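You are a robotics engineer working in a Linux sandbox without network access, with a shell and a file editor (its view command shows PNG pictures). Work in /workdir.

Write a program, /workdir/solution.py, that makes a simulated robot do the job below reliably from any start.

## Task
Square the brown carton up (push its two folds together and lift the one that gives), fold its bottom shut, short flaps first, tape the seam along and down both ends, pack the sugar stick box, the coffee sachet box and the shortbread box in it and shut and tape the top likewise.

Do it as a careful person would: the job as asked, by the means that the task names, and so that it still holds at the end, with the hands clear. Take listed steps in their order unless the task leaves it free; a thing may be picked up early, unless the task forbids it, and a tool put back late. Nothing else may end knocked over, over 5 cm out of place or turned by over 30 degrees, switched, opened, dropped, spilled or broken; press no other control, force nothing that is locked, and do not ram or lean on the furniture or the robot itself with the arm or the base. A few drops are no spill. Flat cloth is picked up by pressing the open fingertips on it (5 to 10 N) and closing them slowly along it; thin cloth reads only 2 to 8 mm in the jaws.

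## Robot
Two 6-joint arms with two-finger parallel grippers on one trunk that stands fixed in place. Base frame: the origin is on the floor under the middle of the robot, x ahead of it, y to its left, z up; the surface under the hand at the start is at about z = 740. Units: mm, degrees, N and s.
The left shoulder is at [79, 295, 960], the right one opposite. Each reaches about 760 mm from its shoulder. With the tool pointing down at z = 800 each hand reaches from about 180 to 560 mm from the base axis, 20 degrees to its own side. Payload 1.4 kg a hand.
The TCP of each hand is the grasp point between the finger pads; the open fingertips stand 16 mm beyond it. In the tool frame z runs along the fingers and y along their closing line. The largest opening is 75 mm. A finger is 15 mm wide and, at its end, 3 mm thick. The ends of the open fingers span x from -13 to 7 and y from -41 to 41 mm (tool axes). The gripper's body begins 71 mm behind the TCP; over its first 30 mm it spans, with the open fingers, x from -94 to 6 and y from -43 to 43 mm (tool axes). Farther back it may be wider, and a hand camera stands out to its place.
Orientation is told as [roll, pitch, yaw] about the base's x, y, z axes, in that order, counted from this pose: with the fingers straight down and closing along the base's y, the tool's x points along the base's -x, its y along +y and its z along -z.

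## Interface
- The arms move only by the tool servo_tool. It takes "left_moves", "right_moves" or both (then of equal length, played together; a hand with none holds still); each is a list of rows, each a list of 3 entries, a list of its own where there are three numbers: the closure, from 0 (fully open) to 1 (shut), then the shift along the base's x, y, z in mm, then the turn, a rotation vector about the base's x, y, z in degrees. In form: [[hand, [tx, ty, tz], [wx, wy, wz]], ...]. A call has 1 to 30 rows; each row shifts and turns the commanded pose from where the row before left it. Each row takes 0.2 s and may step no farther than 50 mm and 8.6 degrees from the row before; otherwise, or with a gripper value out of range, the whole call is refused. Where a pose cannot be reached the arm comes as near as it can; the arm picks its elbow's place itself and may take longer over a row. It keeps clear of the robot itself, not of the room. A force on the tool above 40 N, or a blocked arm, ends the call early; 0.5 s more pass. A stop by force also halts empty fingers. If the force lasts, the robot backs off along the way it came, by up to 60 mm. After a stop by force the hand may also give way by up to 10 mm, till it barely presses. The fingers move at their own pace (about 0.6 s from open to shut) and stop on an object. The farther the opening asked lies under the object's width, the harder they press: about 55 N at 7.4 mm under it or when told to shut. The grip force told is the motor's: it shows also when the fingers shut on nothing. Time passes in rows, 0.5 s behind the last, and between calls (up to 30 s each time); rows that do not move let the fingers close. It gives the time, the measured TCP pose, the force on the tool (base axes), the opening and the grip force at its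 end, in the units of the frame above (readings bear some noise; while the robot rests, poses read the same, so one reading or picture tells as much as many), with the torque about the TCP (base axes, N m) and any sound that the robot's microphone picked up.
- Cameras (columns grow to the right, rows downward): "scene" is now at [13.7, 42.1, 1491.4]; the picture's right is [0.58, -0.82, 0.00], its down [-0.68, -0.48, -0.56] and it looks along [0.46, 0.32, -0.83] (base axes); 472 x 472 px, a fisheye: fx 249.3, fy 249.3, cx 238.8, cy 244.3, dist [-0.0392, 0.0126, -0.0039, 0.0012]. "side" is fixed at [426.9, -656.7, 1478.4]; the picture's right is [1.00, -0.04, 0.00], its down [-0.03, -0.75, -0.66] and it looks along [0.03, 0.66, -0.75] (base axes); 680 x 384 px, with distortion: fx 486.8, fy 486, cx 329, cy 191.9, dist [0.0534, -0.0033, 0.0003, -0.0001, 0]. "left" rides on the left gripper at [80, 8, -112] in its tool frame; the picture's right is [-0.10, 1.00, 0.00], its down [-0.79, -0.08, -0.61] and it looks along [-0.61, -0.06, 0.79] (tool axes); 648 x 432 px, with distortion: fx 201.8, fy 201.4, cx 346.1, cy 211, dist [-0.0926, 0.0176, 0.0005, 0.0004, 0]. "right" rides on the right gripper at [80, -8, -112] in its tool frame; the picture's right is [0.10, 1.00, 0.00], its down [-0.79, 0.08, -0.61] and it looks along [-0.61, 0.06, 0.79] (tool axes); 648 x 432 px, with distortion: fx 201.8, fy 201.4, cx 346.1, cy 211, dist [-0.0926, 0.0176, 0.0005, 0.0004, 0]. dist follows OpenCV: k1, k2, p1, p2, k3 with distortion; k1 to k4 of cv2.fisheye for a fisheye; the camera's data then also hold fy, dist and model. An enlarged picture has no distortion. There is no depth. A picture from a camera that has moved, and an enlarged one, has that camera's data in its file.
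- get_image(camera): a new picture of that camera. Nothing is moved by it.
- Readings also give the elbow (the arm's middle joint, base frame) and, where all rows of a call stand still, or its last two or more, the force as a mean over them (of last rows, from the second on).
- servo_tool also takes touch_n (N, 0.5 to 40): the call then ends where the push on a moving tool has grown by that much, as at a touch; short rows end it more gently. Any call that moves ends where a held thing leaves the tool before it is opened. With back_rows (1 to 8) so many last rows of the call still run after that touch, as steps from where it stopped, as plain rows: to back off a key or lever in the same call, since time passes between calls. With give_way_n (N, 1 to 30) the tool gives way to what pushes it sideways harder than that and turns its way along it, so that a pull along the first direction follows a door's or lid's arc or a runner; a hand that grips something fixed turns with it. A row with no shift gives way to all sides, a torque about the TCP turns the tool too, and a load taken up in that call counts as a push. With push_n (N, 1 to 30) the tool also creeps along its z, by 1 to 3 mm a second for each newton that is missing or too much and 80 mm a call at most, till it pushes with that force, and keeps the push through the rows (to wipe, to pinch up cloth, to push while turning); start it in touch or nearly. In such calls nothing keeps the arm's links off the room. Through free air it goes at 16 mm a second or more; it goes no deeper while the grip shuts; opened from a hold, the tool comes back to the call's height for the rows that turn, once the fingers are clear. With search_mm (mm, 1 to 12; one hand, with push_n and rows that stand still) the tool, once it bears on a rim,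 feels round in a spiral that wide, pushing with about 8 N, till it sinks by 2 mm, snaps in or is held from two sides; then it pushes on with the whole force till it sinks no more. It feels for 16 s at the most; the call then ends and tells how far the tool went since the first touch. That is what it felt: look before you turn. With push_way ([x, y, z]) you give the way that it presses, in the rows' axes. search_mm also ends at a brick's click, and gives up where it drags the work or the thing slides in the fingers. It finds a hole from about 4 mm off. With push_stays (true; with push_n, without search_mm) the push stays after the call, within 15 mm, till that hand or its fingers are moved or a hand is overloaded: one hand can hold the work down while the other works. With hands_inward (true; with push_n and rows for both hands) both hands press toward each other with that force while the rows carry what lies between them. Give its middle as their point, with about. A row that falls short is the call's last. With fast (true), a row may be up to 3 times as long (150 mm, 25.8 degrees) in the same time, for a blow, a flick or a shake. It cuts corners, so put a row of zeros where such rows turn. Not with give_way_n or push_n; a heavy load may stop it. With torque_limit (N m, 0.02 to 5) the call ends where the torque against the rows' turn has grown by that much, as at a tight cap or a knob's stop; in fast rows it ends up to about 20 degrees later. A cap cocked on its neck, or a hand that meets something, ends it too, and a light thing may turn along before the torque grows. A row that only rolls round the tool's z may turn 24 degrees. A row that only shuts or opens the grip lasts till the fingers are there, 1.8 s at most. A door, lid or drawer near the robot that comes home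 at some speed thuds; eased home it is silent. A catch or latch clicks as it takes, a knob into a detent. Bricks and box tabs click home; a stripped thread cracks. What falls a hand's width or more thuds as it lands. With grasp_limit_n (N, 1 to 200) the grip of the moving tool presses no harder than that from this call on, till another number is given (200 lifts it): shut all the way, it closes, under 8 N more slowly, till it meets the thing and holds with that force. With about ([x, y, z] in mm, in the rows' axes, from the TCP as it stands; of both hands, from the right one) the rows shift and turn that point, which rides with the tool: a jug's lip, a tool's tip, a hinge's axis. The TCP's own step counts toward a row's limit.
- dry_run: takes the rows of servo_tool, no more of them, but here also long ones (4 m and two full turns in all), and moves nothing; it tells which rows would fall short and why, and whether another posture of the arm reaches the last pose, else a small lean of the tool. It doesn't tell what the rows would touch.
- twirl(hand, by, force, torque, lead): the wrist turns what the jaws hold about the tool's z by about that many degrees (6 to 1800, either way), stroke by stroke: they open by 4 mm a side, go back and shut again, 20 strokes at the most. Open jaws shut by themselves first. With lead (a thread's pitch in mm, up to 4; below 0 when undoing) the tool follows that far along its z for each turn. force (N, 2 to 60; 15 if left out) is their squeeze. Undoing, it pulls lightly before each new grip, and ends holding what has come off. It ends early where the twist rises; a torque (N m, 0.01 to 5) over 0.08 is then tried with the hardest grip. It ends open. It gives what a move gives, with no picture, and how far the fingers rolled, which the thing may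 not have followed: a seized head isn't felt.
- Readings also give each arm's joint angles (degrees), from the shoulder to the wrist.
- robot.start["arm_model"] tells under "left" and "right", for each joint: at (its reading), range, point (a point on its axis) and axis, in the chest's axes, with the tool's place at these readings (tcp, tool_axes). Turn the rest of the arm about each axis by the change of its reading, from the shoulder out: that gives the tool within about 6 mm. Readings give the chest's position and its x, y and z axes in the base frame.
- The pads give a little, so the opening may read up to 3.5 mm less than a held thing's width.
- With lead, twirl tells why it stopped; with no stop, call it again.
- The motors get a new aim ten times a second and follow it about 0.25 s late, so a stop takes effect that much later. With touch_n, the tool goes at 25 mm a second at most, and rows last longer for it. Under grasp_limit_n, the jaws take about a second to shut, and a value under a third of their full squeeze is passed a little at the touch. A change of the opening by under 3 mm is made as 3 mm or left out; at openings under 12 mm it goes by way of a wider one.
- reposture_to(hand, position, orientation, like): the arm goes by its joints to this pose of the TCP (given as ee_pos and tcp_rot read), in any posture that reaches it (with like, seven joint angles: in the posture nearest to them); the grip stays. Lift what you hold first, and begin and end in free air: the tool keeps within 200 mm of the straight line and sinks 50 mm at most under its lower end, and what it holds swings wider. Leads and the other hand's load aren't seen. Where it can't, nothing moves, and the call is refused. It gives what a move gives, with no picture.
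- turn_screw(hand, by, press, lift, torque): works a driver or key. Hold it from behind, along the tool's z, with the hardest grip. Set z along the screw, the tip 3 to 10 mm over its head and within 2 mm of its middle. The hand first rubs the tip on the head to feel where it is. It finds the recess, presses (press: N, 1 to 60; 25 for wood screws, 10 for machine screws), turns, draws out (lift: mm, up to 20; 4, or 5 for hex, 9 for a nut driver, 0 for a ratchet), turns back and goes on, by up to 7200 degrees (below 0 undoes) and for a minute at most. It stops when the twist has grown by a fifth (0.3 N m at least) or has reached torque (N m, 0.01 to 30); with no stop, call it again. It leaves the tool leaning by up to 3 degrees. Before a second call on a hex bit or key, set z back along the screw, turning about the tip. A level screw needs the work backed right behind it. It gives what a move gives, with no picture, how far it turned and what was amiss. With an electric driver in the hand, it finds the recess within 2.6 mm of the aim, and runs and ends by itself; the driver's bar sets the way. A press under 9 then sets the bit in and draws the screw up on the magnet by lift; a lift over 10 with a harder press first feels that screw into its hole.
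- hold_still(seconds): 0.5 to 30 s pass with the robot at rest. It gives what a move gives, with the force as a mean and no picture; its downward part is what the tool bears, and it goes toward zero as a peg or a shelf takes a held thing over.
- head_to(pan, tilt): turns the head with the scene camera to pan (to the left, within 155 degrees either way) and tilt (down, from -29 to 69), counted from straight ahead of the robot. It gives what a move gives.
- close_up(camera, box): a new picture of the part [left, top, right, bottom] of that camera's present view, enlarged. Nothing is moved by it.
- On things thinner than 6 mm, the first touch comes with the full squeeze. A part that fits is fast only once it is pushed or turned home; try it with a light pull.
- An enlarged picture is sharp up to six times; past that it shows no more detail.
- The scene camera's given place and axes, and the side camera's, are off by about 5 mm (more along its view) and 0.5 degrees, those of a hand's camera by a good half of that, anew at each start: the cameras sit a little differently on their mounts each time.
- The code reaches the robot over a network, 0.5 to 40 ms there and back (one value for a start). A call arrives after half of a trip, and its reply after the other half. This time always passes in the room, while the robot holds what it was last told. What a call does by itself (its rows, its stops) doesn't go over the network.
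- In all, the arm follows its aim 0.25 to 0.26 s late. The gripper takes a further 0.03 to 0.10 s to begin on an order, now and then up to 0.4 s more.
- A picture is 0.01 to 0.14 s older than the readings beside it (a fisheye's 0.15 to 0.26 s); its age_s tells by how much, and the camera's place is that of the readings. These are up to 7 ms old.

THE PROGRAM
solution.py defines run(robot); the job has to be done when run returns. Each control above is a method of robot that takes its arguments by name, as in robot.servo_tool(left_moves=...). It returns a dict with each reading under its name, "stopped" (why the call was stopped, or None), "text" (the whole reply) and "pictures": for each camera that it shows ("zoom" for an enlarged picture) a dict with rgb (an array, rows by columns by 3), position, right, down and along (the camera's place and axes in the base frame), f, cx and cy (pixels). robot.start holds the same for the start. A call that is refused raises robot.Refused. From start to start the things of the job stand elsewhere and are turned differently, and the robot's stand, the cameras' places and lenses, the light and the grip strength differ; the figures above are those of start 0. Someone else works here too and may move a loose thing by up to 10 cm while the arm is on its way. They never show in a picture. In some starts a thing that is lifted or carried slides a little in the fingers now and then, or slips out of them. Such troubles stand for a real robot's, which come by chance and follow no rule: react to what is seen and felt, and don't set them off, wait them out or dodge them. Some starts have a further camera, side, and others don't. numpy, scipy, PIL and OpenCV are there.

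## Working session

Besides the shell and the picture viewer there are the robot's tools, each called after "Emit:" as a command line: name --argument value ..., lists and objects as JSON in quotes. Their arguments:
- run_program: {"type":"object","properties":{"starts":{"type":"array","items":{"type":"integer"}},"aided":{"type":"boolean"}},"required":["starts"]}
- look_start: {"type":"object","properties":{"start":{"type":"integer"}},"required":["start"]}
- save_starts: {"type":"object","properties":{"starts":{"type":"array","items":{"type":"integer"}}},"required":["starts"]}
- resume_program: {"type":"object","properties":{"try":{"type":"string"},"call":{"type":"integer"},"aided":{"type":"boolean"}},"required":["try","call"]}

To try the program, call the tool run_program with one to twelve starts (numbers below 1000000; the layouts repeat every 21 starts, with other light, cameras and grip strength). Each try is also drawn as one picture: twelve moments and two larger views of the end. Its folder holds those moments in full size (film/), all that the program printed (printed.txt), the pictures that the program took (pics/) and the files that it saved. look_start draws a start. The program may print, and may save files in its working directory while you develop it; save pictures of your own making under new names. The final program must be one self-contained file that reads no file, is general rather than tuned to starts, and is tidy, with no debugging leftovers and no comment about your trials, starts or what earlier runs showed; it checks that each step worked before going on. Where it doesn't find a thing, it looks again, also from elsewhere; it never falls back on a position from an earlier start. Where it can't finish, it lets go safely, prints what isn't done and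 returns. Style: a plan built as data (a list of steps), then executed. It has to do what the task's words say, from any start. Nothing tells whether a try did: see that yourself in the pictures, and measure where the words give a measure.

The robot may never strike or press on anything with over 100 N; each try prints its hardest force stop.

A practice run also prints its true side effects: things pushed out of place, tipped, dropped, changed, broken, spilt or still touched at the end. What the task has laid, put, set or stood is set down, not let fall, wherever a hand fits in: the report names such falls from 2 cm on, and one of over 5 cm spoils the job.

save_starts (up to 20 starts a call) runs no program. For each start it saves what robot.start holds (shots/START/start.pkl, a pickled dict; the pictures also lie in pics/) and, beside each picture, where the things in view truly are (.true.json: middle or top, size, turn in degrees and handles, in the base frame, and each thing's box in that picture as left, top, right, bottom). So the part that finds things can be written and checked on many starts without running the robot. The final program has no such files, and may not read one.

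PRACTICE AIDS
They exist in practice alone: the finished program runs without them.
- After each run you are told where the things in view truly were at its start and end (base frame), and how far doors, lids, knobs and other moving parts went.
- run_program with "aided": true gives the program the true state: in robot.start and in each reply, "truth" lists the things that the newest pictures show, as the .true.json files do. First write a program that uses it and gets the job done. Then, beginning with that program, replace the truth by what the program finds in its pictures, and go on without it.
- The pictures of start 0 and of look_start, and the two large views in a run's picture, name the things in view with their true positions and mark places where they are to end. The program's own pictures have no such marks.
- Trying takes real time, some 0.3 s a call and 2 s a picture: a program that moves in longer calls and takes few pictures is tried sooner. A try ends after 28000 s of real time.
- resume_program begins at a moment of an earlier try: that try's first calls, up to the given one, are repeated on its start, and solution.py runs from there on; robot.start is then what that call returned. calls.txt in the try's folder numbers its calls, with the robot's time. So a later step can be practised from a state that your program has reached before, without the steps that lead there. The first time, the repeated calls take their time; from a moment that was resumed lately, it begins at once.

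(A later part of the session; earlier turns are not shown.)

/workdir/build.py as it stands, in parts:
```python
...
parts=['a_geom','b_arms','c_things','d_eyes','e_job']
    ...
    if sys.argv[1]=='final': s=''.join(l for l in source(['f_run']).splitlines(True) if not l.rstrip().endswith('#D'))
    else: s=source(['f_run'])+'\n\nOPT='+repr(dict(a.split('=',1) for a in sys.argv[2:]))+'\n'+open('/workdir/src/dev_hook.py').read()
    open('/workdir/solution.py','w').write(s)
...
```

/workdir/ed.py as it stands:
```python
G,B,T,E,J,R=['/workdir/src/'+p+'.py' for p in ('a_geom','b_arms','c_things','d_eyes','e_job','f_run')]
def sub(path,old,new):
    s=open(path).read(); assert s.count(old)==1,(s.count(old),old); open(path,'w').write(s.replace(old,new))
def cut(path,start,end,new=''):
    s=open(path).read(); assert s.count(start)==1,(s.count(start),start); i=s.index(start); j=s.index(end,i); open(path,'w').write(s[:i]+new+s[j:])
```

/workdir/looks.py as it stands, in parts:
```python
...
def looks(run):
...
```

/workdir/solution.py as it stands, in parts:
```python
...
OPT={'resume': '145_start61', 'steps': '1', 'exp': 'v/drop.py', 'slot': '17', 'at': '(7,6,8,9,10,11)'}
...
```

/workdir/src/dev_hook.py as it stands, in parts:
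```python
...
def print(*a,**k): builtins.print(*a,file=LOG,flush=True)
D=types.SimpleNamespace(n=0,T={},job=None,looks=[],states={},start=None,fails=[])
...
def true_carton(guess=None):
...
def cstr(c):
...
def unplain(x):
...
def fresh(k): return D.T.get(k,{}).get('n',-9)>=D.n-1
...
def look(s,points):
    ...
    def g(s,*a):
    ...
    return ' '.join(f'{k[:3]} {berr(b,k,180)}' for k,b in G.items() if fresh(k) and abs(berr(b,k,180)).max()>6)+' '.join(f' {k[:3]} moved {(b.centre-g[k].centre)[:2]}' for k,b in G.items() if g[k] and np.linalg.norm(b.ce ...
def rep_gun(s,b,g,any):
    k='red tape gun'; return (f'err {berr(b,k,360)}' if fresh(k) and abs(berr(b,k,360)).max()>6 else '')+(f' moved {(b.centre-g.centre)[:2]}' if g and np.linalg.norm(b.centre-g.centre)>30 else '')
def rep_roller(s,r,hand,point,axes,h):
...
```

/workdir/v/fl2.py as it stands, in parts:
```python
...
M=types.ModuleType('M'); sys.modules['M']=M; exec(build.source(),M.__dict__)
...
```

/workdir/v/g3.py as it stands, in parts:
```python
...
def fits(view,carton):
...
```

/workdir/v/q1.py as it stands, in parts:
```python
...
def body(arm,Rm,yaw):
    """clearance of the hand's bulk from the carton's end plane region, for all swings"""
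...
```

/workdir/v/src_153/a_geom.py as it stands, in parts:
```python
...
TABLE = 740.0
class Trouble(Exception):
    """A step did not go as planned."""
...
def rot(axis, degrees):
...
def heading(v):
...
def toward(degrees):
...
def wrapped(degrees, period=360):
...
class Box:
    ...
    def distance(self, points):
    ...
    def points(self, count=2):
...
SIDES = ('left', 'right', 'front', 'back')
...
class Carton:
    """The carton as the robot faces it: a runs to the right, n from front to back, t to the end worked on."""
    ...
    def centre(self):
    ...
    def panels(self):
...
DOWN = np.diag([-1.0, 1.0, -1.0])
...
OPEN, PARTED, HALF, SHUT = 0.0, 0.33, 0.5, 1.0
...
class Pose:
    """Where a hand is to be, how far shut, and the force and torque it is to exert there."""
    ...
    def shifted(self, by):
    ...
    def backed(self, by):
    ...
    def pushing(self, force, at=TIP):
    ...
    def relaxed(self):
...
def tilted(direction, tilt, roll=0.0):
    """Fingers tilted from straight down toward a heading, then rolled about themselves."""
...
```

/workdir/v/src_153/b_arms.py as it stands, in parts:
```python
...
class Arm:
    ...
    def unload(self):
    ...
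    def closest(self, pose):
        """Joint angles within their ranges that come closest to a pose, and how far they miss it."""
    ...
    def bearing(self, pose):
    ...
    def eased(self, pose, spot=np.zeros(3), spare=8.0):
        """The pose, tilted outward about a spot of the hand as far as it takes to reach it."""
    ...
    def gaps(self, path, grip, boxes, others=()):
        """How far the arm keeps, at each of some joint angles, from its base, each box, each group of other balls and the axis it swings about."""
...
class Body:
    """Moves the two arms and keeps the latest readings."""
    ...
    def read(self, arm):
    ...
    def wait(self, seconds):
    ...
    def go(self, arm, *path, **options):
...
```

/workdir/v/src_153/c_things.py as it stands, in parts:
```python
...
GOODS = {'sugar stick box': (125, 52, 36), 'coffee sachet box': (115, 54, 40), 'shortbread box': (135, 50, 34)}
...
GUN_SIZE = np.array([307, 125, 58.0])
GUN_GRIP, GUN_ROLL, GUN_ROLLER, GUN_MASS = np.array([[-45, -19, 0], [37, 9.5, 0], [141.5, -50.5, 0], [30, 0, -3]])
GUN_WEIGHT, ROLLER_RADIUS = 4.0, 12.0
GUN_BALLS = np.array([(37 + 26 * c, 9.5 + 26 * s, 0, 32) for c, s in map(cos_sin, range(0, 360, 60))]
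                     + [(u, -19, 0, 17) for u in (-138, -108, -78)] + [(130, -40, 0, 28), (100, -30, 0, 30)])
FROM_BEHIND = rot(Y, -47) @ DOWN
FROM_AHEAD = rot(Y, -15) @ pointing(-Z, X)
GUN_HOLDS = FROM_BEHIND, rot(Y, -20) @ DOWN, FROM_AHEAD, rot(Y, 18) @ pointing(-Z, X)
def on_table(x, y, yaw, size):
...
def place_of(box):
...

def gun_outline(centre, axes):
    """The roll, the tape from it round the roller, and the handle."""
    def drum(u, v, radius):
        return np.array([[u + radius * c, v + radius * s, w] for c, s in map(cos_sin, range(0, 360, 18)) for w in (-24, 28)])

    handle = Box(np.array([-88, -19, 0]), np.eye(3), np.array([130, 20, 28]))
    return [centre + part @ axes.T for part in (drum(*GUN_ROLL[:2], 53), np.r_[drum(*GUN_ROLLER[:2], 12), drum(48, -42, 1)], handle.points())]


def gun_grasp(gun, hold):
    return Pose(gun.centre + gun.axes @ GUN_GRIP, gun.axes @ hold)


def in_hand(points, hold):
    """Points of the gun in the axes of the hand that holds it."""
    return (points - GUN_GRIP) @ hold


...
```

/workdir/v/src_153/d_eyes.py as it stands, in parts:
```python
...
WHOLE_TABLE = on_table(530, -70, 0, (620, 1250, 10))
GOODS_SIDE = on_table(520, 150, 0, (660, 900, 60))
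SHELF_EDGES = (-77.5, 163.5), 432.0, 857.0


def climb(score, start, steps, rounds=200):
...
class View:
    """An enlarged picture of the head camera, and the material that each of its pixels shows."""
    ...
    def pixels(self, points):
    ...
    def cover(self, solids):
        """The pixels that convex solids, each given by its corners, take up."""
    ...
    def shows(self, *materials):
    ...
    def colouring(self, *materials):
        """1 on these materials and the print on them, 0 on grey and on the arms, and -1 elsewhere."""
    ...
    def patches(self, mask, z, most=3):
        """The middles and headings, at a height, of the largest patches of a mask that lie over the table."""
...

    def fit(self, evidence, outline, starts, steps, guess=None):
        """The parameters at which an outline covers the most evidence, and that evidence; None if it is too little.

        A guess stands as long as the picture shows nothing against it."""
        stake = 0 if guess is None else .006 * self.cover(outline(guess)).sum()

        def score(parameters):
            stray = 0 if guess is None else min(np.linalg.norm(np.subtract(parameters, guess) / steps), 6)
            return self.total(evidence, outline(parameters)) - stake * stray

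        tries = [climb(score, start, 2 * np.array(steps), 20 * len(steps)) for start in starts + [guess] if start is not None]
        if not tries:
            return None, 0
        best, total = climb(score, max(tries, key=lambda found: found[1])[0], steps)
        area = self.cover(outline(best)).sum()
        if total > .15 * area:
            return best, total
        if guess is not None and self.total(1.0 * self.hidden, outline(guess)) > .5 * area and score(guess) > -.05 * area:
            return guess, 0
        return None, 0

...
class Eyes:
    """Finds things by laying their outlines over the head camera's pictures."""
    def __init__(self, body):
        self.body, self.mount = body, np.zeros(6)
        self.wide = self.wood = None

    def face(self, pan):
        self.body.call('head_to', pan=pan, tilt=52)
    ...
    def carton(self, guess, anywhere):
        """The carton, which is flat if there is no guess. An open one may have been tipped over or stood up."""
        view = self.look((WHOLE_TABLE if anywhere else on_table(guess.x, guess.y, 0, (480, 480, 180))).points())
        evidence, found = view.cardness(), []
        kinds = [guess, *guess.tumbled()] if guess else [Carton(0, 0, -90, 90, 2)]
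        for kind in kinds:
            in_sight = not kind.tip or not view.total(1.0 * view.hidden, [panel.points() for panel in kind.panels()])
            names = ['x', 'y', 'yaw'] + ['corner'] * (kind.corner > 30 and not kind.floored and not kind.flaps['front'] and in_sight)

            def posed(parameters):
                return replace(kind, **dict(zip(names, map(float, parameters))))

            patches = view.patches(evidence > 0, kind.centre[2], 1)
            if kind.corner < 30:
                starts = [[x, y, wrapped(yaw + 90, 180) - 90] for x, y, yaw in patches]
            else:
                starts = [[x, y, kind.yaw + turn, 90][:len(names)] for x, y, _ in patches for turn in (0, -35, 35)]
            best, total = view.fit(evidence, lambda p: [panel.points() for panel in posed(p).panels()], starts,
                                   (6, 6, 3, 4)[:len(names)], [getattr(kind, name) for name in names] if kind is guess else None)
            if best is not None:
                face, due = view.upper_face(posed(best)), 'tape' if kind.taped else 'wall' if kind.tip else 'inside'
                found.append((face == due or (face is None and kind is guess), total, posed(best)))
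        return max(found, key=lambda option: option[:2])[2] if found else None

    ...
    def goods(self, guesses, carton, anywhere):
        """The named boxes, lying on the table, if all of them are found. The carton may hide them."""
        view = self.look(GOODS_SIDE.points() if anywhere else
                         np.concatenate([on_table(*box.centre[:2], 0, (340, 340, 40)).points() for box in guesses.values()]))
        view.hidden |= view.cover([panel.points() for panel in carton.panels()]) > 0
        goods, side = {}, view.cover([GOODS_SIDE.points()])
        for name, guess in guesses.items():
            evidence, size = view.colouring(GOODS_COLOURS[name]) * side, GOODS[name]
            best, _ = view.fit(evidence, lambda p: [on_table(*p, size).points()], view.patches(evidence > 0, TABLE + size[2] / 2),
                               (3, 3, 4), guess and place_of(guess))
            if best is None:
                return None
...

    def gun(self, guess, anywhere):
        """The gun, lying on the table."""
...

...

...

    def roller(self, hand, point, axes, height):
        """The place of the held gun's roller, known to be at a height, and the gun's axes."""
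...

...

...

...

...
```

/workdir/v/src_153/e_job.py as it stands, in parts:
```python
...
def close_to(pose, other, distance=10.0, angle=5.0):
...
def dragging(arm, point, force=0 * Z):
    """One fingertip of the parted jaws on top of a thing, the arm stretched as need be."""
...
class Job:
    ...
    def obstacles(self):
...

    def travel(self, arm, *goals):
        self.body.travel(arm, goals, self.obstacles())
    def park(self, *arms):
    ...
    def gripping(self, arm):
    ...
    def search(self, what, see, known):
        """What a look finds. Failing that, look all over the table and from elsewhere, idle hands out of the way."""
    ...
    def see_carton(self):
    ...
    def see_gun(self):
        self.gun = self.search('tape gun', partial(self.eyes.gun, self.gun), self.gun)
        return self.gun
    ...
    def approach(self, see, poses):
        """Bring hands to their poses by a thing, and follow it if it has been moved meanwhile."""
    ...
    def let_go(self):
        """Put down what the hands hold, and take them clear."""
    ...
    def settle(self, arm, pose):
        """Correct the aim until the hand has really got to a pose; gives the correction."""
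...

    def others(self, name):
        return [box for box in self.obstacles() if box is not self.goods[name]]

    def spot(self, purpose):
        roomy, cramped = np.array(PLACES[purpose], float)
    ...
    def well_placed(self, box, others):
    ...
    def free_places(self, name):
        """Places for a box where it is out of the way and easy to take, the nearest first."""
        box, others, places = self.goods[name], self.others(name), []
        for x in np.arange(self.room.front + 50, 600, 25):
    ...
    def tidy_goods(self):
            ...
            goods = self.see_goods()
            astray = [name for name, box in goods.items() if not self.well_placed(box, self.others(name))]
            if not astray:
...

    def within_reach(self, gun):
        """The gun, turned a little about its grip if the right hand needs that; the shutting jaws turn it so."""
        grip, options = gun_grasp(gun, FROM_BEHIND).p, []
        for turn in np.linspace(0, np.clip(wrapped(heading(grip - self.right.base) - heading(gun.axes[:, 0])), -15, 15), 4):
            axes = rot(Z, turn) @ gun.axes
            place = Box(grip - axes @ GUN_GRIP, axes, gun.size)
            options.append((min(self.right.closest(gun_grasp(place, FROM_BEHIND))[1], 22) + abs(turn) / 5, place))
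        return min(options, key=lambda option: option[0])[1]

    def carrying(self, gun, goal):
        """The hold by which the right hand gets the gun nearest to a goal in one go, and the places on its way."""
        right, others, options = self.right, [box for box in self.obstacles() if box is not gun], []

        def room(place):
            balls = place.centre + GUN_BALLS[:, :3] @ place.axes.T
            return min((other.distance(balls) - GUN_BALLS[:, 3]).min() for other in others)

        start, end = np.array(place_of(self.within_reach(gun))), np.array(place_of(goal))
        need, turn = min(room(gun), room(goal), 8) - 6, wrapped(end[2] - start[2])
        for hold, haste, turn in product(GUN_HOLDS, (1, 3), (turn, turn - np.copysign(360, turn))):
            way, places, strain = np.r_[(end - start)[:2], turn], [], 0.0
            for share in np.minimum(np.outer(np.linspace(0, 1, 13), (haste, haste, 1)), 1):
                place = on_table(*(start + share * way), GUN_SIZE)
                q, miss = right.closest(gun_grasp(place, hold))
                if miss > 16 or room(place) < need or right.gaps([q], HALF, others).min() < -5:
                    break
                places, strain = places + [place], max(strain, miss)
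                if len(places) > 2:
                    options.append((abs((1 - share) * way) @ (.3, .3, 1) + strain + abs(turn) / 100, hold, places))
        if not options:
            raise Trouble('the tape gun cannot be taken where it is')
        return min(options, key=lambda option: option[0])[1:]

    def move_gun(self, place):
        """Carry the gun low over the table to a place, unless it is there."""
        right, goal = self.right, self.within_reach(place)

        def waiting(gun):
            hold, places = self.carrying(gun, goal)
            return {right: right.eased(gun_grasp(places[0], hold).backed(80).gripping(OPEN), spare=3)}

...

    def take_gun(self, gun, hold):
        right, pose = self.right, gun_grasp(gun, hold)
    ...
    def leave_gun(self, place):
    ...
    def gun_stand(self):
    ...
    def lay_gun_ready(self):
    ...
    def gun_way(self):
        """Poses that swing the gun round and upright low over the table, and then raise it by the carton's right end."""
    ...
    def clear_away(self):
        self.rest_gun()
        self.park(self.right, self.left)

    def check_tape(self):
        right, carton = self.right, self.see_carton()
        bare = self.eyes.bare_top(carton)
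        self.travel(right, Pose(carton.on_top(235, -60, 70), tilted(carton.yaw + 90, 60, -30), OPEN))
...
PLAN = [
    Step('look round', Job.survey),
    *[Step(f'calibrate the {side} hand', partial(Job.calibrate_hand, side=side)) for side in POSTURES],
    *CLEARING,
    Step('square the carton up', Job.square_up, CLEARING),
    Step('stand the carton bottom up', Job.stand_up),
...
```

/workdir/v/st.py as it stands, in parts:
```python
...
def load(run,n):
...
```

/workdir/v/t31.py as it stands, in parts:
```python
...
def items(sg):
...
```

View /workdir/v/a.png

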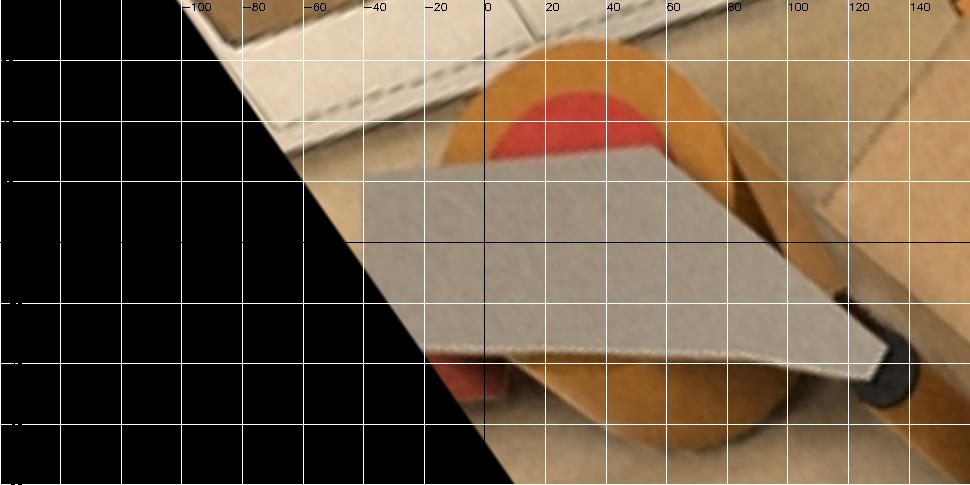

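```bash
cd /workdir; python3 - <<'E'
from ed import *
cut(T,"def gun_outline(centre, axes):","def gun_grasp(",'''def resting_gun(bank, x, y, yaw, spin=0.0):
    """The gun with its roll at a place: face up (bank 0), face down (180), or on edge (90) and spun about the roll."""
    axes = rot(Z, yaw) @ rot(X, bank) @ rot(Z, spin)
    return Box(np.array([x, y, TABLE + (ROLL_RADIUS if bank == 90 else GUN_SIZE[2] / 2)]) - axes @ GUN_ROLL, axes, GUN_SIZE)


def drum(middle, radius, faces=(-24, 28)):
    return np.array([middle + [radius * c, radius * s, w] for c, s in map(cos_sin, range(0, 360, 18)) for w in faces])


GUN_PARTS = [drum(GUN_ROLL, ROLL_RADIUS), np.r_[drum(GUN_ROLLER, ROLLER_RADIUS), drum(np.array([48, -42, 0]), 1)],
             Box(np.array([-88, -19, 0]), np.eye(3), np.array([130, 20, 28])).points()]
GUN_FACE = [drum(GUN_ROLL, 33, [28])]
GUN_BACK = [drum(GUN_ROLL, 33, [-24]), np.array([(u, v, -28) for u, v in ((-37, 17), (59, 27), (138, -41), (131, -51), (-37, -40))])]


def gun_outline(centre, axes, eye=None):
    """The roll, the tape from it round the roller, and the handle; seen from a place, also the roll's core and the plate, if it shows."""
    side = [] if eye is None else GUN_FACE if (eye - centre) @ axes[:, 2] > 0 else GUN_BACK
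    return [centre + part @ axes.T for part in GUN_PARTS + side]


''')
sub(T,"GUN_WEIGHT, ROLLER_RADIUS = 4.0, 12.0","GUN_WEIGHT, ROLL_RADIUS, ROLLER_RADIUS = 4.0, 53.0, 12.0")
sub(E,"def fit(self, evidence, outline, starts, steps, guess=None):","def fit(self, worth, outline, starts, steps, guess=None):")
sub(E,"The parameters at which an outline covers the most evidence, and that evidence; None if it is too little.","The parameters at which an outline is worth the most evidence, and that evidence; None if it is too little.")
sub(E,"return self.total(evidence, outline(parameters)) - stake * stray","return worth(outline(parameters)) - stake * stray")
sub(E,"view.fit(evidence, lambda p: [panel","view.fit(partial(view.total, evidence), lambda p: [panel")
sub(E,"""view.fit(evidence, lambda p: [on_table(*p, size).points()], view.patches(evidence > 0, TABLE + size[2] / 2),
                               (3, 3, 4), guess and place_of(guess))""","""view.fit(partial(view.total, evidence), lambda p: [on_table(*p, size).points()],
                               view.patches(evidence > 0, TABLE + size[2] / 2), (3, 3, 4), guess and place_of(guess))""")
cut(E,"    def gun(self, guess, anywhere):","    def roller(self",'''    def gun(self, guess, carton, anywhere):
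        """The gun, whichever way up it rests on the table. The carton may hide it."""
        view = self.look((WHOLE_TABLE if anywhere else on_table(*guess.centre[:2], 0, (440, 440, 50))).points())
        clear, found = view.cover([panel.points() for panel in carton.panels()]) == 0, []
        colour, redness = view.colouring('red', 'orange') * clear, (1.0 * view.shows('red') - view.shows('orange')) * clear
        metal = (.5 * (view.shows('grey') & ~view.hidden) - view.shows('red', 'orange')) * clear - colour - redness

        def worth(parts):
            return view.total(colour, parts) + view.total(redness, parts[2:]) + view.total(metal, parts[4:])

        for bank, spins in ((0, [()]), (180, [()]), (90, [(spin,) for spin in range(0, 360, 30)])):
            def outline(parameters):
                gun = resting_gun(bank, *parameters)
                return gun_outline(gun.centre, gun.axes, view.position)

            starts = [[x, y, yaw, *spin] for x, y, _ in view.patches(view.shows('orange') & clear, TABLE + ROLL_RADIUS, 2)
                      for yaw in range(-180, 180, 20) for spin in spins]
            starts.sort(key=lambda start: -worth(outline(start)))
            known = [*(guess.centre + guess.axes @ GUN_ROLL)[:2], heading(guess.axes[:, 0])] if guess and bank == 0 else None
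            best, total = view.fit(worth, outline, starts[:3], [4] * (3 + len(spins[0])), known)
            if best is not None:
                found.append((total, resting_gun(bank, *best)))
                self.fits[bank] = total, total / view.cover(outline(best)).sum()  #D
        return max(found, key=lambda option: option[0])[1] if found else None

''')
sub(J,"partial(self.eyes.gun, self.gun)","partial(self.eyes.gun, self.gun, self.carton)")
sub(E,"        self.wide = self.wood = None\n","        self.wide = self.wood = None\n        self.fits = {}  #D\n")
sub('/workdir/src/dev_hook.py',"def rep_gun(s,b,g,any):","def rep_gun(s,b,g,c,any):")
E
cat > v/g6.py <<'E'
exec(open('/workdir/v/fl2.py').read().split('out=[]')[0])
import time
globals().update({k:v for k,v in M.__dict__.items() if not k.startswith('__')})
def balls(l):
    b=types.SimpleNamespace(start=l['reading']); B=Body(b); return B.balls()
for f in sorted(sum([glob.glob(f'runs/{p}*/looks.pkl') for p in sys.argv[1:]],[])):
    d=f.split('/')[1]; L=pickle.load(open(f,'rb')); c=None; row=[]; errs=[]
    for l in L:
        if l['kind']=='carton' and l.get('result'): c=unplain(l['result'])
        if l['kind']!='gun': continue
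        t=l['truth'].get('red tape gun')
        if c is None: c=Carton(440,-92,-34,flaps=dict.fromkeys(SIDES,90.))
        l['pic']['rgb']=cv2.imdecode(l['png'],1); v=View(l['pic'],l['mount'],l['wood'],balls(l)); t0=time.time()
        e=Eyes(None); e.look=lambda p:v; g=e.gun(unplain(l['guess']),c,l['anywhere']); o=e.fits
        b=round(np.degrees(np.arccos(g.axes[2,2]))) if g else -1; top=max([x[0] for x in o.values()]+[1])
        err=np.linalg.norm(g.centre-t['centre']) if t and g else -1; old=unplain(l.get('result'))
        if t and g and old and t['tilt']<5: errs.append([np.r_[x.centre[:2]-t['centre'][:2],wrapped(heading(x.axes[:,0])-t['yaw'])] for x in (g,old)])
        rival=max([o[k][0] for k in o if k]+[0])/top
        if b or err>8 or rival>.85 or (t and t['tilt']>5): print(d,l['n'],'tilt',t and t['tilt'],'->',b,'err',round(err),[(k,round(x[0]/top,2),round(x[1],2)) for k,x in o.items()],round(time.time()-t0,1))
        row.append((rival,o.get(0,(0,0))[1],time.time()-t0))
    if row: print(d,len(row),'rival',np.round(np.max(row,0)[0],2),'own',np.round(np.min(row,0)[1],2),'t',np.round(np.max(row,0)[2],1),np.sqrt(np.mean(np.square(errs),0)).round(1).tolist() if errs else '')
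E
time python3 v/g6.py 151 155 153_start80 153_start77 2>&1 | sed 's/np.float64//g' | tail -40
```

```text
151_start61 404 tilt 0 -> 0 err 3 [(0, (1.0), (0.73)), (180, (0.49), (0.36)), (90, (0.92), (0.86))] 0.5
151_start61 429 tilt 90 -> -1 err -1 [] 0.7
151_start61 430 tilt 90 -> 180 err 216 [(0, (0.71), (0.43)), (180, (1.0), (0.63))] 0.7
151_start61 436 tilt 90 -> 90 err 2 [(0, (0.43), (0.37)), (180, (0.51), (0.4)), (90, (1.0), (0.59))] 0.7
151_start61 437 tilt 90 -> 0 err 84 [(0, (1.0), (0.37)), (90, (0.59), (0.37))] 0.7
151_start61 24 rival 1.0 own 0.0 t 0.8 [[1.1, 1.7, 1.2], [1.2, 1.8, 1.4]]
153_start77 20 rival 0.79 own 0.96 t 0.8 [[3.0, 1.2, 0.5], [3.3, 1.7, 0.6]]
153_start80 20 rival 0.8 own 1.01 t 0.7 [[0.5, 3.2, 0.7], [0.7, 3.1, 0.9]]
155_start61 360 tilt 176 -> -1 err -1 [] 0.1
155_start61 361 tilt 176 -> 180 err 5 [(180, (1.0), (0.42)), (90, (0.66), (0.3))] 0.7
155_start61 4 rival 1.0 own 0.0 t 0.8 [[0.2, 2.1, 1.1], [0.2, 2.4, 1.2]]
real	0m48.044s
user	0m47.993s
sys	0m0.289s
```

```bash
cd /workdir; cat > v/g7.py <<'E'
import sys; A=sys.argv[1:]; sys.argv=sys.argv[:1]
exec(open('/workdir/v/g6.py').read())
ims=[]
for a in A:
    d,n=a.split(':'); L=pickle.load(open(glob.glob(f'runs/{d}*/looks.pkl')[0],'rb')); c=Carton(440,-92,-34,flaps=dict.fromkeys(SIDES,90.))
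    for l in L:
        if l['kind']=='carton' and l.get('result'): c=unplain(l['result'])
        if l['kind']=='gun' and l['n']==int(n): break
    l['pic']['rgb']=cv2.imdecode(l['png'],1); v=View(l['pic'],l['mount'],l['wood'],balls(l))
    e=Eyes(None); e.look=lambda p:v; g=e.gun(unplain(l['guess']),c,l['anywhere'])
    im=l['pic']['rgb'][...,::-1].copy(); im[v.shows('orange')]=(0,200,255); im[v.shows('red')]=(0,0,255)
    cv2.polylines(im,[cv2.convexHull(v.pixels(np.concatenate([p.points() for p in c.panels()])).astype(np.int32))],1,(255,0,0))
    if g:
        for s in gun_outline(g.centre,g.axes,v.position): cv2.polylines(im,[cv2.convexHull(v.pixels(s).astype(np.int32))],1,(0,255,0))
    cv2.putText(im,a,(3,14),0,.5,(0,0,0)); ims.append(im)
while len(ims)%3: ims.append(0*im)
cv2.imwrite('v/a.png',np.vstack([np.hstack(ims[i:i+3]) for i in range(0,len(ims),3)]))
E
python3 v/g7.py 151:429 151:430 151:436 151:437 155:360 155:361
```

```text
(no output)
```

View /workdir/v/a.png

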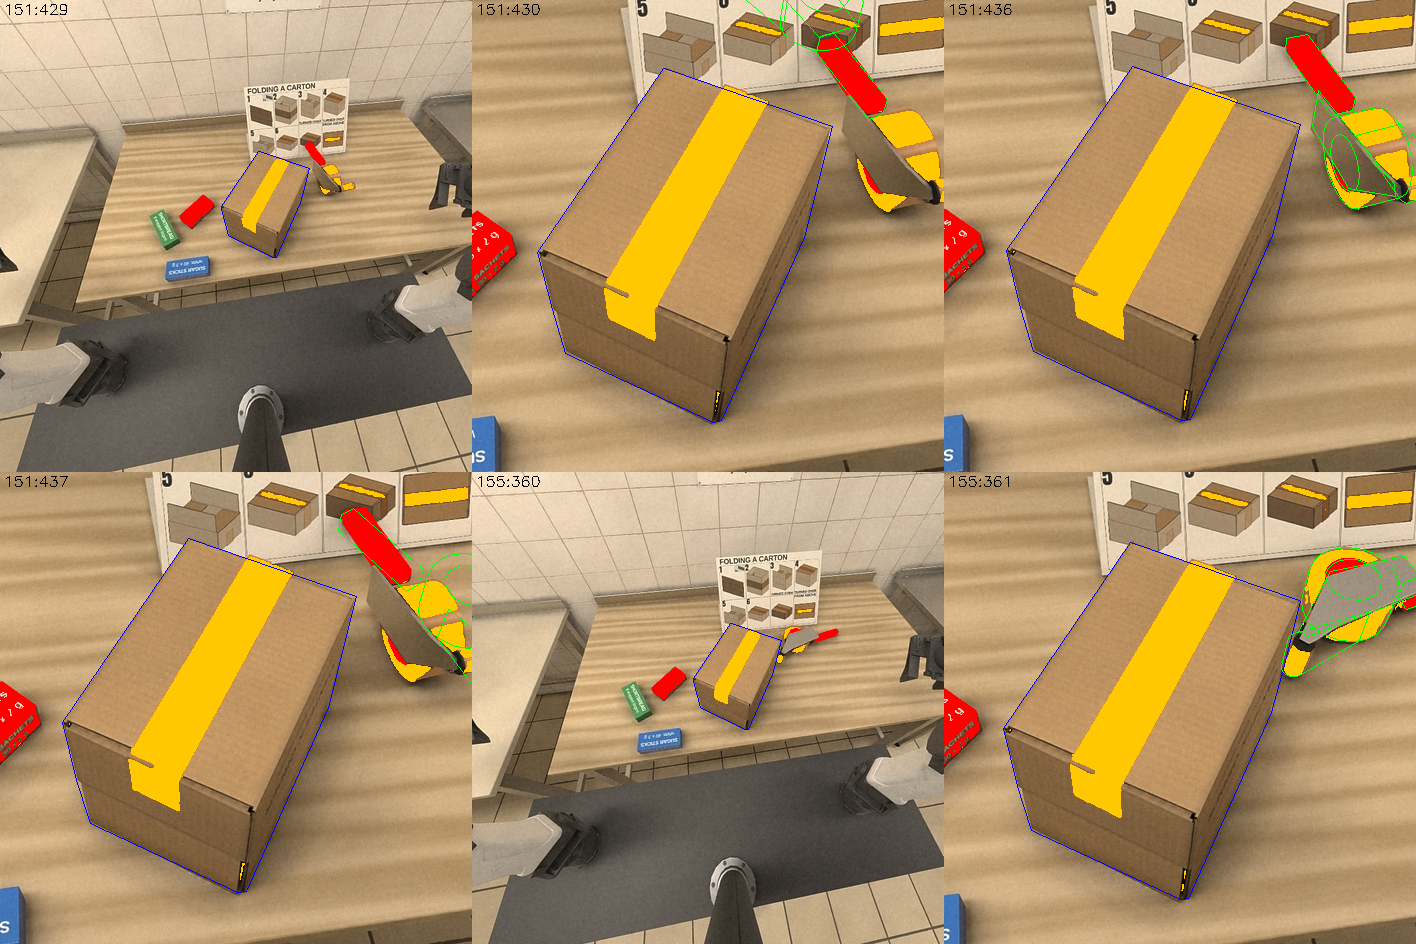

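```bash
cd /workdir; python3 - <<'E'
from ed import *
cut(E,"    def gun(self, guess, carton, anywhere):","    def roller(self",'''    def gun(self, guess, others, anywhere):
        """The gun, whichever way up it rests on the table. Other things may hide it."""
        view = self.look((WHOLE_TABLE if anywhere else on_table(*guess.centre[:2], 0, (440, 440, 50))).points())
        clear, found = view.cover([box.points() for box in others]) == 0, []
        colour, redness = view.colouring('red', 'orange') * clear, (1.0 * view.shows('red') - view.shows('orange')) * clear
        metal = (.5 * (view.shows('grey') & ~view.hidden) - view.shows('red', 'orange')) * clear - colour - redness
        # each patch may be the roll or the handle
        marks = [(np.array([x, y, 0]), GUN_ROLL - part) for name, part in (('orange', GUN_ROLL), ('red', GUN_HANDLE))
                 for x, y, _ in view.patches(view.shows(name) & clear, TABLE + 45, 2)]

        def worth(parts):
            return view.total(colour, parts) + view.total(redness, parts[2:]) + view.total(metal, parts[4:])

        for bank, spins in ((0, [()]), (180, [()]), (90, [(spin,) for spin in range(0, 360, 30)])):
            def outline(parameters):
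                gun = resting_gun(bank, *parameters)
                return gun_outline(gun.centre, gun.axes, view.position)

            starts = [[*(mark + resting_gun(bank, 0, 0, yaw, *spin).axes @ lever)[:2], yaw, *spin]
                      for mark, lever in marks for yaw in range(-180, 180, 20) for spin in spins]
            starts.sort(key=lambda start: -worth(outline(start)))
            known = [*(guess.centre + guess.axes @ GUN_ROLL)[:2], heading(guess.axes[:, 0])] if guess and bank == 0 else None
            best, total = view.fit(worth, outline, starts[:5], [4] * (3 + len(spins[0])), known)
            if best is not None:
                found.append((total, resting_gun(bank, *best)))
                self.fits[bank] = total, total / view.cover(outline(best)).sum()  #D
        return max(found, key=lambda option: option[0])[1] if found else None

''')
sub(T,"GUN_GRIP, GUN_ROLL, GUN_ROLLER, GUN_MASS = np.array([[-45, -19, 0], [37, 9.5, 0], [141.5, -50.5, 0], [30, 0, -3]])",
"GUN_HANDLE, GUN_GRIP, GUN_ROLL, GUN_ROLLER, GUN_MASS = np.array([[-88, -19, 0], [-45, -19, 0], [37, 9.5, 0], [141.5, -50.5, 0], [30, 0, -3]])")
sub(T,"Box(np.array([-88, -19, 0]), np.eye(3)","Box(GUN_HANDLE, np.eye(3)")
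sub(J,"partial(self.eyes.gun, self.gun, self.carton)","partial(self.eyes.gun, self.gun, [*self.carton.panels(), *self.goods.values()])")
s=open('v/g6.py').read().replace("c,l['anywhere'])","c.panels()+list(Gd.values()),l['anywhere'])").replace("c=None; row","c=None; Gd={}; row").replace("        if l['kind']!='gun'","        if l['kind']=='goods' and l.get('result'): Gd={k:unplain(x) for k,x in l['result'].items()}\n        if 'pack the short' in l['step']: Gd={}\n        if l['kind']!='gun'"); open('v/g6.py','w').write(s)
s=open('v/g7.py').read().replace("c,l['anywhere'])","c.panels(),l['anywhere'])"); open('v/g7.py','w').write(s)
E
time python3 v/g6.py 151 155 153_start80 153_start77 2>&1 | sed 's/np.float64//g' | tail -40
```

```text
151_start61 404 tilt 0 -> 90 err 58 [(0, (0.55), (0.39)), (180, (0.71), (0.45)), (90, (1.0), (0.89))] 1.0
151_start61 429 tilt 90 -> 180 err 400 [(0, (0.5), (0.23)), (180, (1.0), (0.45)), (90, (0.79), (0.33))] 1.1
151_start61 430 tilt 90 -> 90 err 220 [(0, (0.61), (0.43)), (180, (0.83), (0.62)), (90, (1.0), (0.83))] 1.1
151_start61 436 tilt 90 -> 90 err 237 [(0, (0.57), (0.37)), (180, (0.82), (0.63)), (90, (1.0), (0.92))] 1.2
151_start61 437 tilt 90 -> 90 err 200 [(0, (0.6), (0.37)), (180, (0.87), (0.64)), (90, (1.0), (0.78))] 1.1
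151_start61 24 rival 1.0 own 0.23 t 1.2 [[6.0, 4.4, 15.4], [1.2, 1.8, 1.4]]
153_start77 20 rival 0.8 own 0.96 t 1.2 [[2.9, 1.1, 0.5], [3.3, 1.7, 0.6]]
153_start80 20 rival 0.8 own 1.02 t 1.2 [[0.7, 3.3, 0.8], [0.7, 3.1, 0.9]]
155_start61 360 tilt 176 -> 180 err 462 [(0, (0.49), (0.23)), (180, (1.0), (0.45)), (90, (0.8), (0.32))] 0.9
155_start61 361 tilt 176 -> 90 err 50 [(0, (0.55), (1.34)), (180, (0.82), (1.66)), (90, (1.0), (0.3))] 1.2
155_start61 4 rival 1.0 own 0.23 t 1.2 [[0.2, 2.1, 1.1], [0.2, 2.4, 1.2]]
real	1m18.953s
user	1m18.890s
sys	0m0.276s
```

```bash
cd /workdir; python3 - <<'E'
s=open('v/g6.py').read().replace("        if 'pack the short'","        if not any(x['kind']=='goods' for x in L): Gd.update({k:on_table(*x['centre'][:2],x['yaw'],GOODS[k]) for k,x in l['truth'].items() if k in GOODS})\n        if 'pack the short'"); open('v/g6.py','w').write(s)
E
time python3 v/g6.py 151 155 2>&1 | sed 's/np.float64//g' | tail -40
```

```text
151_start61 404 tilt 0 -> 0 err 3 [(0, (1.0), (0.73)), (180, (0.49), (0.35)), (90, (0.91), (0.89))] 0.9
151_start61 429 tilt 90 -> 180 err 221 [(0, (0.43), (0.23)), (180, (1.0), (0.49)), (90, (0.9), (0.53))] 1.0
151_start61 430 tilt 90 -> 90 err 220 [(0, (0.61), (0.43)), (180, (0.83), (0.62)), (90, (1.0), (0.83))] 1.0
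151_start61 436 tilt 90 -> 90 err 237 [(0, (0.57), (0.38)), (180, (0.82), (0.63)), (90, (1.0), (0.92))] 1.0
151_start61 437 tilt 90 -> 90 err 200 [(0, (0.59), (0.38)), (180, (0.87), (0.64)), (90, (1.0), (0.78))] 1.0
151_start61 24 rival 1.0 own 0.23 t 1.2 [[1.0, 1.8, 1.1], [1.2, 1.8, 1.4]]
155_start61 360 tilt 176 -> 180 err 10 [(180, (1.0), (0.4)), (90, (0.65), (0.25))] 0.7
155_start61 361 tilt 176 -> 90 err 50 [(180, (0.64), (0.16)), (90, (1.0), (0.3))] 1.2
155_start61 4 rival 1.0 own 0.0 t 1.2 [[0.2, 2.1, 1.1], [0.2, 2.4, 1.2]]
real	0m32.163s
user	0m32.156s
sys	0m0.208s
```

```bash
cd /workdir; python3 - <<'E'
from ed import *
cut(E,"            starts = [[*(mark + resting_gun","            known = ",'''            starts = []
            for mark, lever in marks:
                options = [[*(mark + resting_gun(bank, 0, 0, yaw, *spin).axes @ lever)[:2], yaw, *spin] for yaw in range(-180, 180, 20) for spin in spins]
                starts += sorted(options, key=lambda start: -worth(outline(start)))[:2]
''')
sub(E,"starts[:5], [4]","starts, [4]")
sub(E,"TABLE + 45, 2)]","TABLE + 45)]")
E
time python3 v/g6.py 151 155 2>&1 | sed 's/np.float64//g' | tail -40
```

```text
151_start61 404 tilt 0 -> 0 err 3 [(0, (1.0), (0.73)), (180, (0.44), (0.38)), (90, (0.9), (0.89))] 1.1
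151_start61 429 tilt 90 -> 180 err 224 [(0, (0.4), (0.22)), (180, (1.0), (0.48)), (90, (0.87), (0.43))] 1.0
151_start61 430 tilt 90 -> 90 err 15 [(0, (0.53), (0.43)), (180, (0.69), (0.55)), (90, (1.0), (0.46))] 1.5
151_start61 436 tilt 90 -> 90 err 237 [(0, (0.57), (0.39)), (180, (0.81), (0.62)), (90, (1.0), (0.92))] 1.4
151_start61 437 tilt 90 -> 90 err 23 [(0, (0.52), (0.37)), (180, (0.74), (0.64)), (90, (1.0), (0.41))] 1.4
151_start61 24 rival 1.0 own 0.22 t 1.9 [[1.1, 1.8, 1.2], [1.2, 1.8, 1.4]]
155_start61 360 tilt 176 -> 180 err 10 [(180, (1.0), (0.4)), (90, (0.65), (0.25))] 0.4
155_start61 361 tilt 176 -> 180 err 4 [(180, (1.0), (0.42)), (90, (0.66), (0.3))] 1.7
155_start61 4 rival 1.0 own 0.0 t 1.8 [[0.2, 2.1, 1.1], [0.2, 2.4, 1.2]]
real	0m45.451s
user	0m45.479s
sys	0m0.180s
```

```bash
cd /workdir; python3 - <<'E'
from ed import *
cut(E,"        for bank, spins in ((0, [()])","    def roller(self",'''        for bank, turns in ((0, [TURNS]), (180, [TURNS]), (90, [TURNS, TURNS])):
            def outline(parameters):
                gun = resting_gun(bank, *parameters)
                return gun_outline(gun.centre, gun.axes, view.position)

            starts = []
            for mark, lever in marks:
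                options = [[*(mark + resting_gun(bank, 0, 0, *turn).axes @ lever)[:2], *turn] for turn in product(*turns)]
                starts += sorted(options, key=lambda start: -worth(outline(start)))[:2 * len(turns)]
            known = [*(guess.centre + guess.axes @ GUN_ROLL)[:2], heading(guess.axes[:, 0])] if guess and bank == 0 else None
            best, total = view.fit(worth, outline, starts, [4] * (2 + len(turns)), known)
            if best is not None:
                found.append((total, resting_gun(bank, *best)))
                self.fits[bank] = total, total / view.cover(outline(best)).sum()  #D
                if bank == 0 and total > .65 * view.cover(outline(best)).sum():
                    break
        return max(found, key=lambda option: option[0])[1] if found else None

''')
sub(E,"SHELF_EDGES = (-77.5, 163.5), 432.0, 857.0\n","SHELF_EDGES = (-77.5, 163.5), 432.0, 857.0\nTURNS = range(-180, 180, 15)\n")
E
time python3 v/g6.py 151 155 2>&1 | sed 's/np.float64//g' | tail -40
```

```text
151_start61 429 tilt 90 -> 180 err 219 [(0, (0.4), (0.22)), (180, (1.0), (0.47)), (90, (0.99), (0.52))] 1.8
151_start61 430 tilt 90 -> 90 err 1 [(0, (0.46), (0.41)), (180, (0.62), (0.62)), (90, (1.0), (0.6))] 2.6
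151_start61 436 tilt 90 -> 90 err 2 [(0, (0.43), (0.39)), (180, (0.61), (0.62)), (90, (1.0), (0.58))] 2.5
151_start61 437 tilt 90 -> 90 err 1 [(0, (0.42), (0.37)), (180, (0.61), (0.64)), (90, (1.0), (0.59))] 2.5
151_start61 24 rival 1.0 own 0.22 t 2.6 [[1.0, 1.9, 1.2], [1.2, 1.8, 1.4]]
155_start61 360 tilt 176 -> 180 err 8 [(180, (1.0), (0.39)), (90, (0.65), (0.24))] 0.7
155_start61 361 tilt 176 -> 90 err 50 [(90, (1.0), (0.3))] 3.2
155_start61 4 rival 1.0 own 0.0 t 3.2 [[0.2, 1.8, 1.1], [0.2, 2.4, 1.2]]
real	0m22.704s
user	0m22.764s
sys	0m0.149s
```

```bash
cd /workdir; python3 - <<'E'
from ed import *
sub(J,"""        self.gun = self.search('tape gun', partial(self.eyes.gun, self.gun, [*self.carton.panels(), *self.goods.values()]), self.gun)
""","""        for _ in range(1 if self.gun else 3):
            self.gun = self.search('tape gun', partial(self.eyes.gun, self.gun, [*self.carton.panels(), *self.goods.values()]), self.gun)
""")
sub(T,"def gun_grasp(","""def face_up(gun, turn=0.0):
    \"\"\"The gun as it would lie face up with its grip where it is, turned about that.\"\"\"
    axes = rot(Z, heading(gun.axes[:, 0]) + turn)
    return Box(gun.centre + (gun.axes - axes) @ GUN_GRIP, axes, gun.size)


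def gun_grasp(""")
cut(J,"    def within_reach(self, gun):","    def take_gun(",'''    def within_reach(self, gun):
        """The gun, turned a little about its grip if the right hand needs that; the shutting jaws turn it so."""
        most = np.clip(wrapped(heading(gun_grasp(gun, DOWN).p - self.right.base) - heading(gun.axes[:, 0])), -15, 15)
        return face_up(gun, min(np.linspace(0, most, 4), key=lambda turn:
                                min(self.right.closest(gun_grasp(face_up(gun, turn), FROM_BEHIND))[1], 22) + abs(turn) / 5))

    def carrying(self, gun, goal):
        """The hold by which the right hand gets the gun nearest to a goal in one go, and the places on its way; None if it cannot take it."""
        right, others, options = self.right, self.others(gun), []
        start, end = np.array(place_of(self.within_reach(gun))), np.array(place_of(goal))
        need, turn = min(gun_room(face_up(gun), others), gun_room(goal, others), 8) - 6, wrapped(end[2] - start[2])
        for hold, haste, turn in product(GUN_HOLDS, (1, 3), (turn, turn - np.copysign(360, turn))):
            way, places, strain = np.r_[(end - start)[:2], turn], [], 0.0
            for share in np.minimum(np.outer(np.linspace(0, 1, 13), (haste, haste, 1)), 1):
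                place = on_table(*(start + share * way), GUN_SIZE)
                q, miss = right.closest(gun_grasp(place, hold))
                if miss > 16 or gun_room(place, others) < need or right.gaps([q], HALF, others).min() < -5:
                    break
                places, strain = places + [place], max(strain, miss)
                if len(places) > 2:
                    options.append((abs((1 - share) * way) @ (.3, .3, 1) + strain + abs(turn) / 100, hold, places))
        return min(options, key=lambda option: option[0])[1:] if options else None

    def carry_gun(self, see, goal):
        right = self.right

        def plan(gun):
            hold_and_places = self.carrying(gun, goal)
            if hold_and_places is None:
                raise Trouble('the tape gun cannot be taken where it is')
            return hold_and_places

        def waiting(gun):
            hold, places = plan(gun)
            return {right: right.eased(gun_grasp(places[0], hold).backed(80).gripping(OPEN), spare=3)}

        hold, places = plan(self.approach(see, waiting))
        self.take_gun(places[0], hold)
        self.go(right, *[right.bearing(gun_grasp(spot, hold).shifted(15 * Z)) for spot in places[::2] + places[-1:]], turn=5)
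        self.leave_gun(places[-1])

    def drag_gun(self, gun, ways):
        """Draw the top of the gun's roll by a fingertip, the first of some ways that is clear: that tows the gun, or tips it off its edge."""
        right, top = self.right, (gun.centre + gun.axes @ GUN_ROLL) * [1, 1, 2] - TABLE * Z
        way = max(ways, key=lambda way: min(gun_room(replace(gun, centre=gun.centre + 70 * way), self.others(gun)), 10))
        self.travel(right, dragging(right, top + 60 * Z))
        top = top + self.settle(right, dragging(right, top + 30 * Z)) * [1, 1, 0]
        self.go(right, dragging(right, top + 8 * Z), dragging(right, top, -6 * Z), dragging(right, top + 90 * way, 4 * way - 6 * Z),
                dragging(right, top + 90 * way + 60 * Z), step=10)

    def turn_gun_over(self, gun):
        """Lift the gun loosely by the end of its handle, so that it swings nose down, and lay it back on its other side."""
        right, end, yaw = self.right, gun.centre + gun.axes @ (GUN_HANDLE - 40 * X), heading(-gun.axes[:, 0])
        grasp = Pose(end, tilted(yaw, 18))
        # how far the hand is beyond and above that end, and how far it is tilted
        stages = [(0, 140, 25), (0, 270, 40), (0, 270, 62), (-35, 248, 58), (-100, 225, 55), (-160, 186, 52), (-205, 134, 50), (-232, 70, 47), (-240, 0, 47)]
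        self.travel(right, grasp.backed(80).gripping(OPEN))
        self.go(right, grasp.gripping(OPEN), grasp, grasp_limit_n=20)
        self.go(right, *[Pose(end + beyond * toward(yaw) + above * Z, tilted(yaw, tilt)).pushing(2.5 * Z) for beyond, above, tilt in stages], step=12, turn=4)
        pose = right.pose.relaxed()
        self.go(right, pose, *[pose.gripping(.2)] * 2, pose.gripping(.2).shifted(80 * Z))

    def move_gun(self, place):
        """Bring the gun to a place, unless it is there. One that has fallen is first got within reach and face up."""
        stand = self.gun_stand()
        for _ in range(9):
            gun = self.see_gun()
            face, toward_stand = round(gun.axes[2, 2]), heading(stand.centre - gun.centre)
            goals = (self.within_reach(place), place) if face > 0 else [replace(stand, axes=rot(Z, 185))]
            if face == 0:
                self.drag_gun(gun, [-gun.axes[:, 2], gun.axes[:, 2]])
            elif any(close_to(gun_grasp(face_up(gun), DOWN), gun_grasp(goal, DOWN), 22, 12) for goal in goals):
                if face > 0:
                    return
                self.turn_gun_over(gun)
            elif self.carrying(gun, goals[0]):
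                self.carry_gun(self.see_gun if face > 0 else lambda: gun, goals[0])
            else:
                self.drag_gun(gun, [toward(toward_stand + aside) for aside in (0, 30, -30, 60, -60)])
            self.park()
        raise Trouble('the tape gun does not come to its place')

''')
sub(T,"def in_hand(",'''def gun_room(gun, boxes):
    """How far the gun keeps from some boxes."""
    balls = gun.centre + GUN_BALLS[:, :3] @ gun.axes.T
    return min((box.distance(balls) - GUN_BALLS[:, 3]).min() for box in boxes)


def in_hand(''')
sub(J,"""    def others(self, name):
        return [box for box in self.obstacles() if box is not self.goods[name]]

""","")
sub(J,"    def travel(self, arm, *goals):","""    def others(self, thing):
        return [box for box in self.obstacles() if box is not thing]

    def travel(self, arm, *goals):""")
s=open(J).read()
s=s.replace("box, others, places = self.goods[name], self.others(name), []","box, others, places = self.goods[name], self.others(self.goods[name]), []")
s=s.replace("self.well_placed(box, self.others(name))","self.well_placed(box, self.others(box))")
s=s.replace("self.others(name)","self.others(goods[name])")
open(J,'w').write(s)
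sub(J,"""        self.park(self.right, self.left)

    def check_tape""","""        self.park(self.right, self.left)
        self.see_carton()
        self.lay_gun_ready()

    def check_tape""")
E
grep -n "others(" src/e_job.py | cut -c1-170
cat > v/drop.py <<'E'
def experiment(job):
    right=job.right
    def gunstate():
        job.eyes.look(WHOLE_TABLE.points()); t=D.T['red tape gun']; return f"{np.array(t['centre']).round()} yaw {t['yaw']} tilt {t['tilt']} fresh {fresh('red tape gun')}"
    for name in ('drag_gun','turn_gun_over','carry_gun'):
        def w(s,*a,f=getattr(type(job),name),name=name):
            f(s,*a); print('    ',D.n,name,gunstate())
        setattr(type(job),name,w)
    for k in eval(OPT['at']):
        gun=job.approach(job.see_gun,lambda gun:{right:gun_grasp(gun,FROM_AHEAD).backed(80).gripping(OPEN)})
        job.take_gun(gun,FROM_AHEAD); job.gun_in_hand=in_hand(GUN_ROLLER,FROM_AHEAD),FROM_AHEAD; job.offset=job.trim=0*Z
        W=job.gun_way(); job.travel(right,*W[:min(int(k),7)+1])
        if k==6.5: job.go(right,right.bearing(Pose((W[6].p+W[7].p)/2,W[7].R)))
        if k>7: job.go(right,*[job.roller(*s) for s in ((80,35,14),(-40,35,28),(-165,35,35),(-165,-50,35))[:k-7]])
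        job.go(right,right.pose.gripping(.6)); job.body.wait(2); right.unload()
        try: job.go(right,right.pose.relaxed().gripping(.3),right.pose.relaxed().gripping(.3).backed(60))
        except Trouble: pass
        job.park(right); print('DROP',k,gunstate(),'carton',cstr(true_carton(job.carton)))
        for _ in range(2):
            try: job.see_carton(); job.lay_gun_ready(); print('   back',gunstate()); break
            except Trouble as e: print('   FAIL',e,gunstate()); job.let_go()
        else: raise SystemExit
    raise SystemExit
PLAN[int(OPT['slot'])].action=experiment
E
sed -i "s/k='red tape gun'; return (f'err/k='red tape gun'; return (f'face {b.axes[2,2]:.0f} {[(k,round(float(x[0])),round(float(x[1]),2)) for k,x in s.fits.items()]} ' if len(s.fits)>1 or b.axes[2,2]<.5 else '')+(f'err/" src/dev_hook.py
python3 - <<'E'
from ed import *
sub(E,"        self.fits = {}  #D\n","")
sub(E,"        # each patch may be the roll or the handle\n","        self.fits = {}  #D\n        # each patch may be the roll or the handle\n")
E
python3 build.py dev resume=145_start61 steps=1 exp=v/drop.py slot=17 "at=(7,5,6,6.5,8,9,10,11)"
```

```text
115:    def others(self, thing):
359:        box, others, places = self.goods[name], self.others(self.goods[name]), []
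377:            way_and_lean = self.best_grasp(goods[name], leans, self.others(goods[name]))
427:            box, others, rated = goods[name], self.others(goods[name]), []
459:            astray = [name for name, box in goods.items() if not self.well_placed(box, self.others(box))]
463:            handy = [name for name in astray if self.best_grasp(goods[name], LEANS, self.others(goods[name]))]
679:        right, others, options = self.right, self.others(gun), []
715:        way = max(ways, key=lambda way: min(gun_room(replace(gun, centre=gun.centre + 70 * way), self.others(gun)), 10))
```

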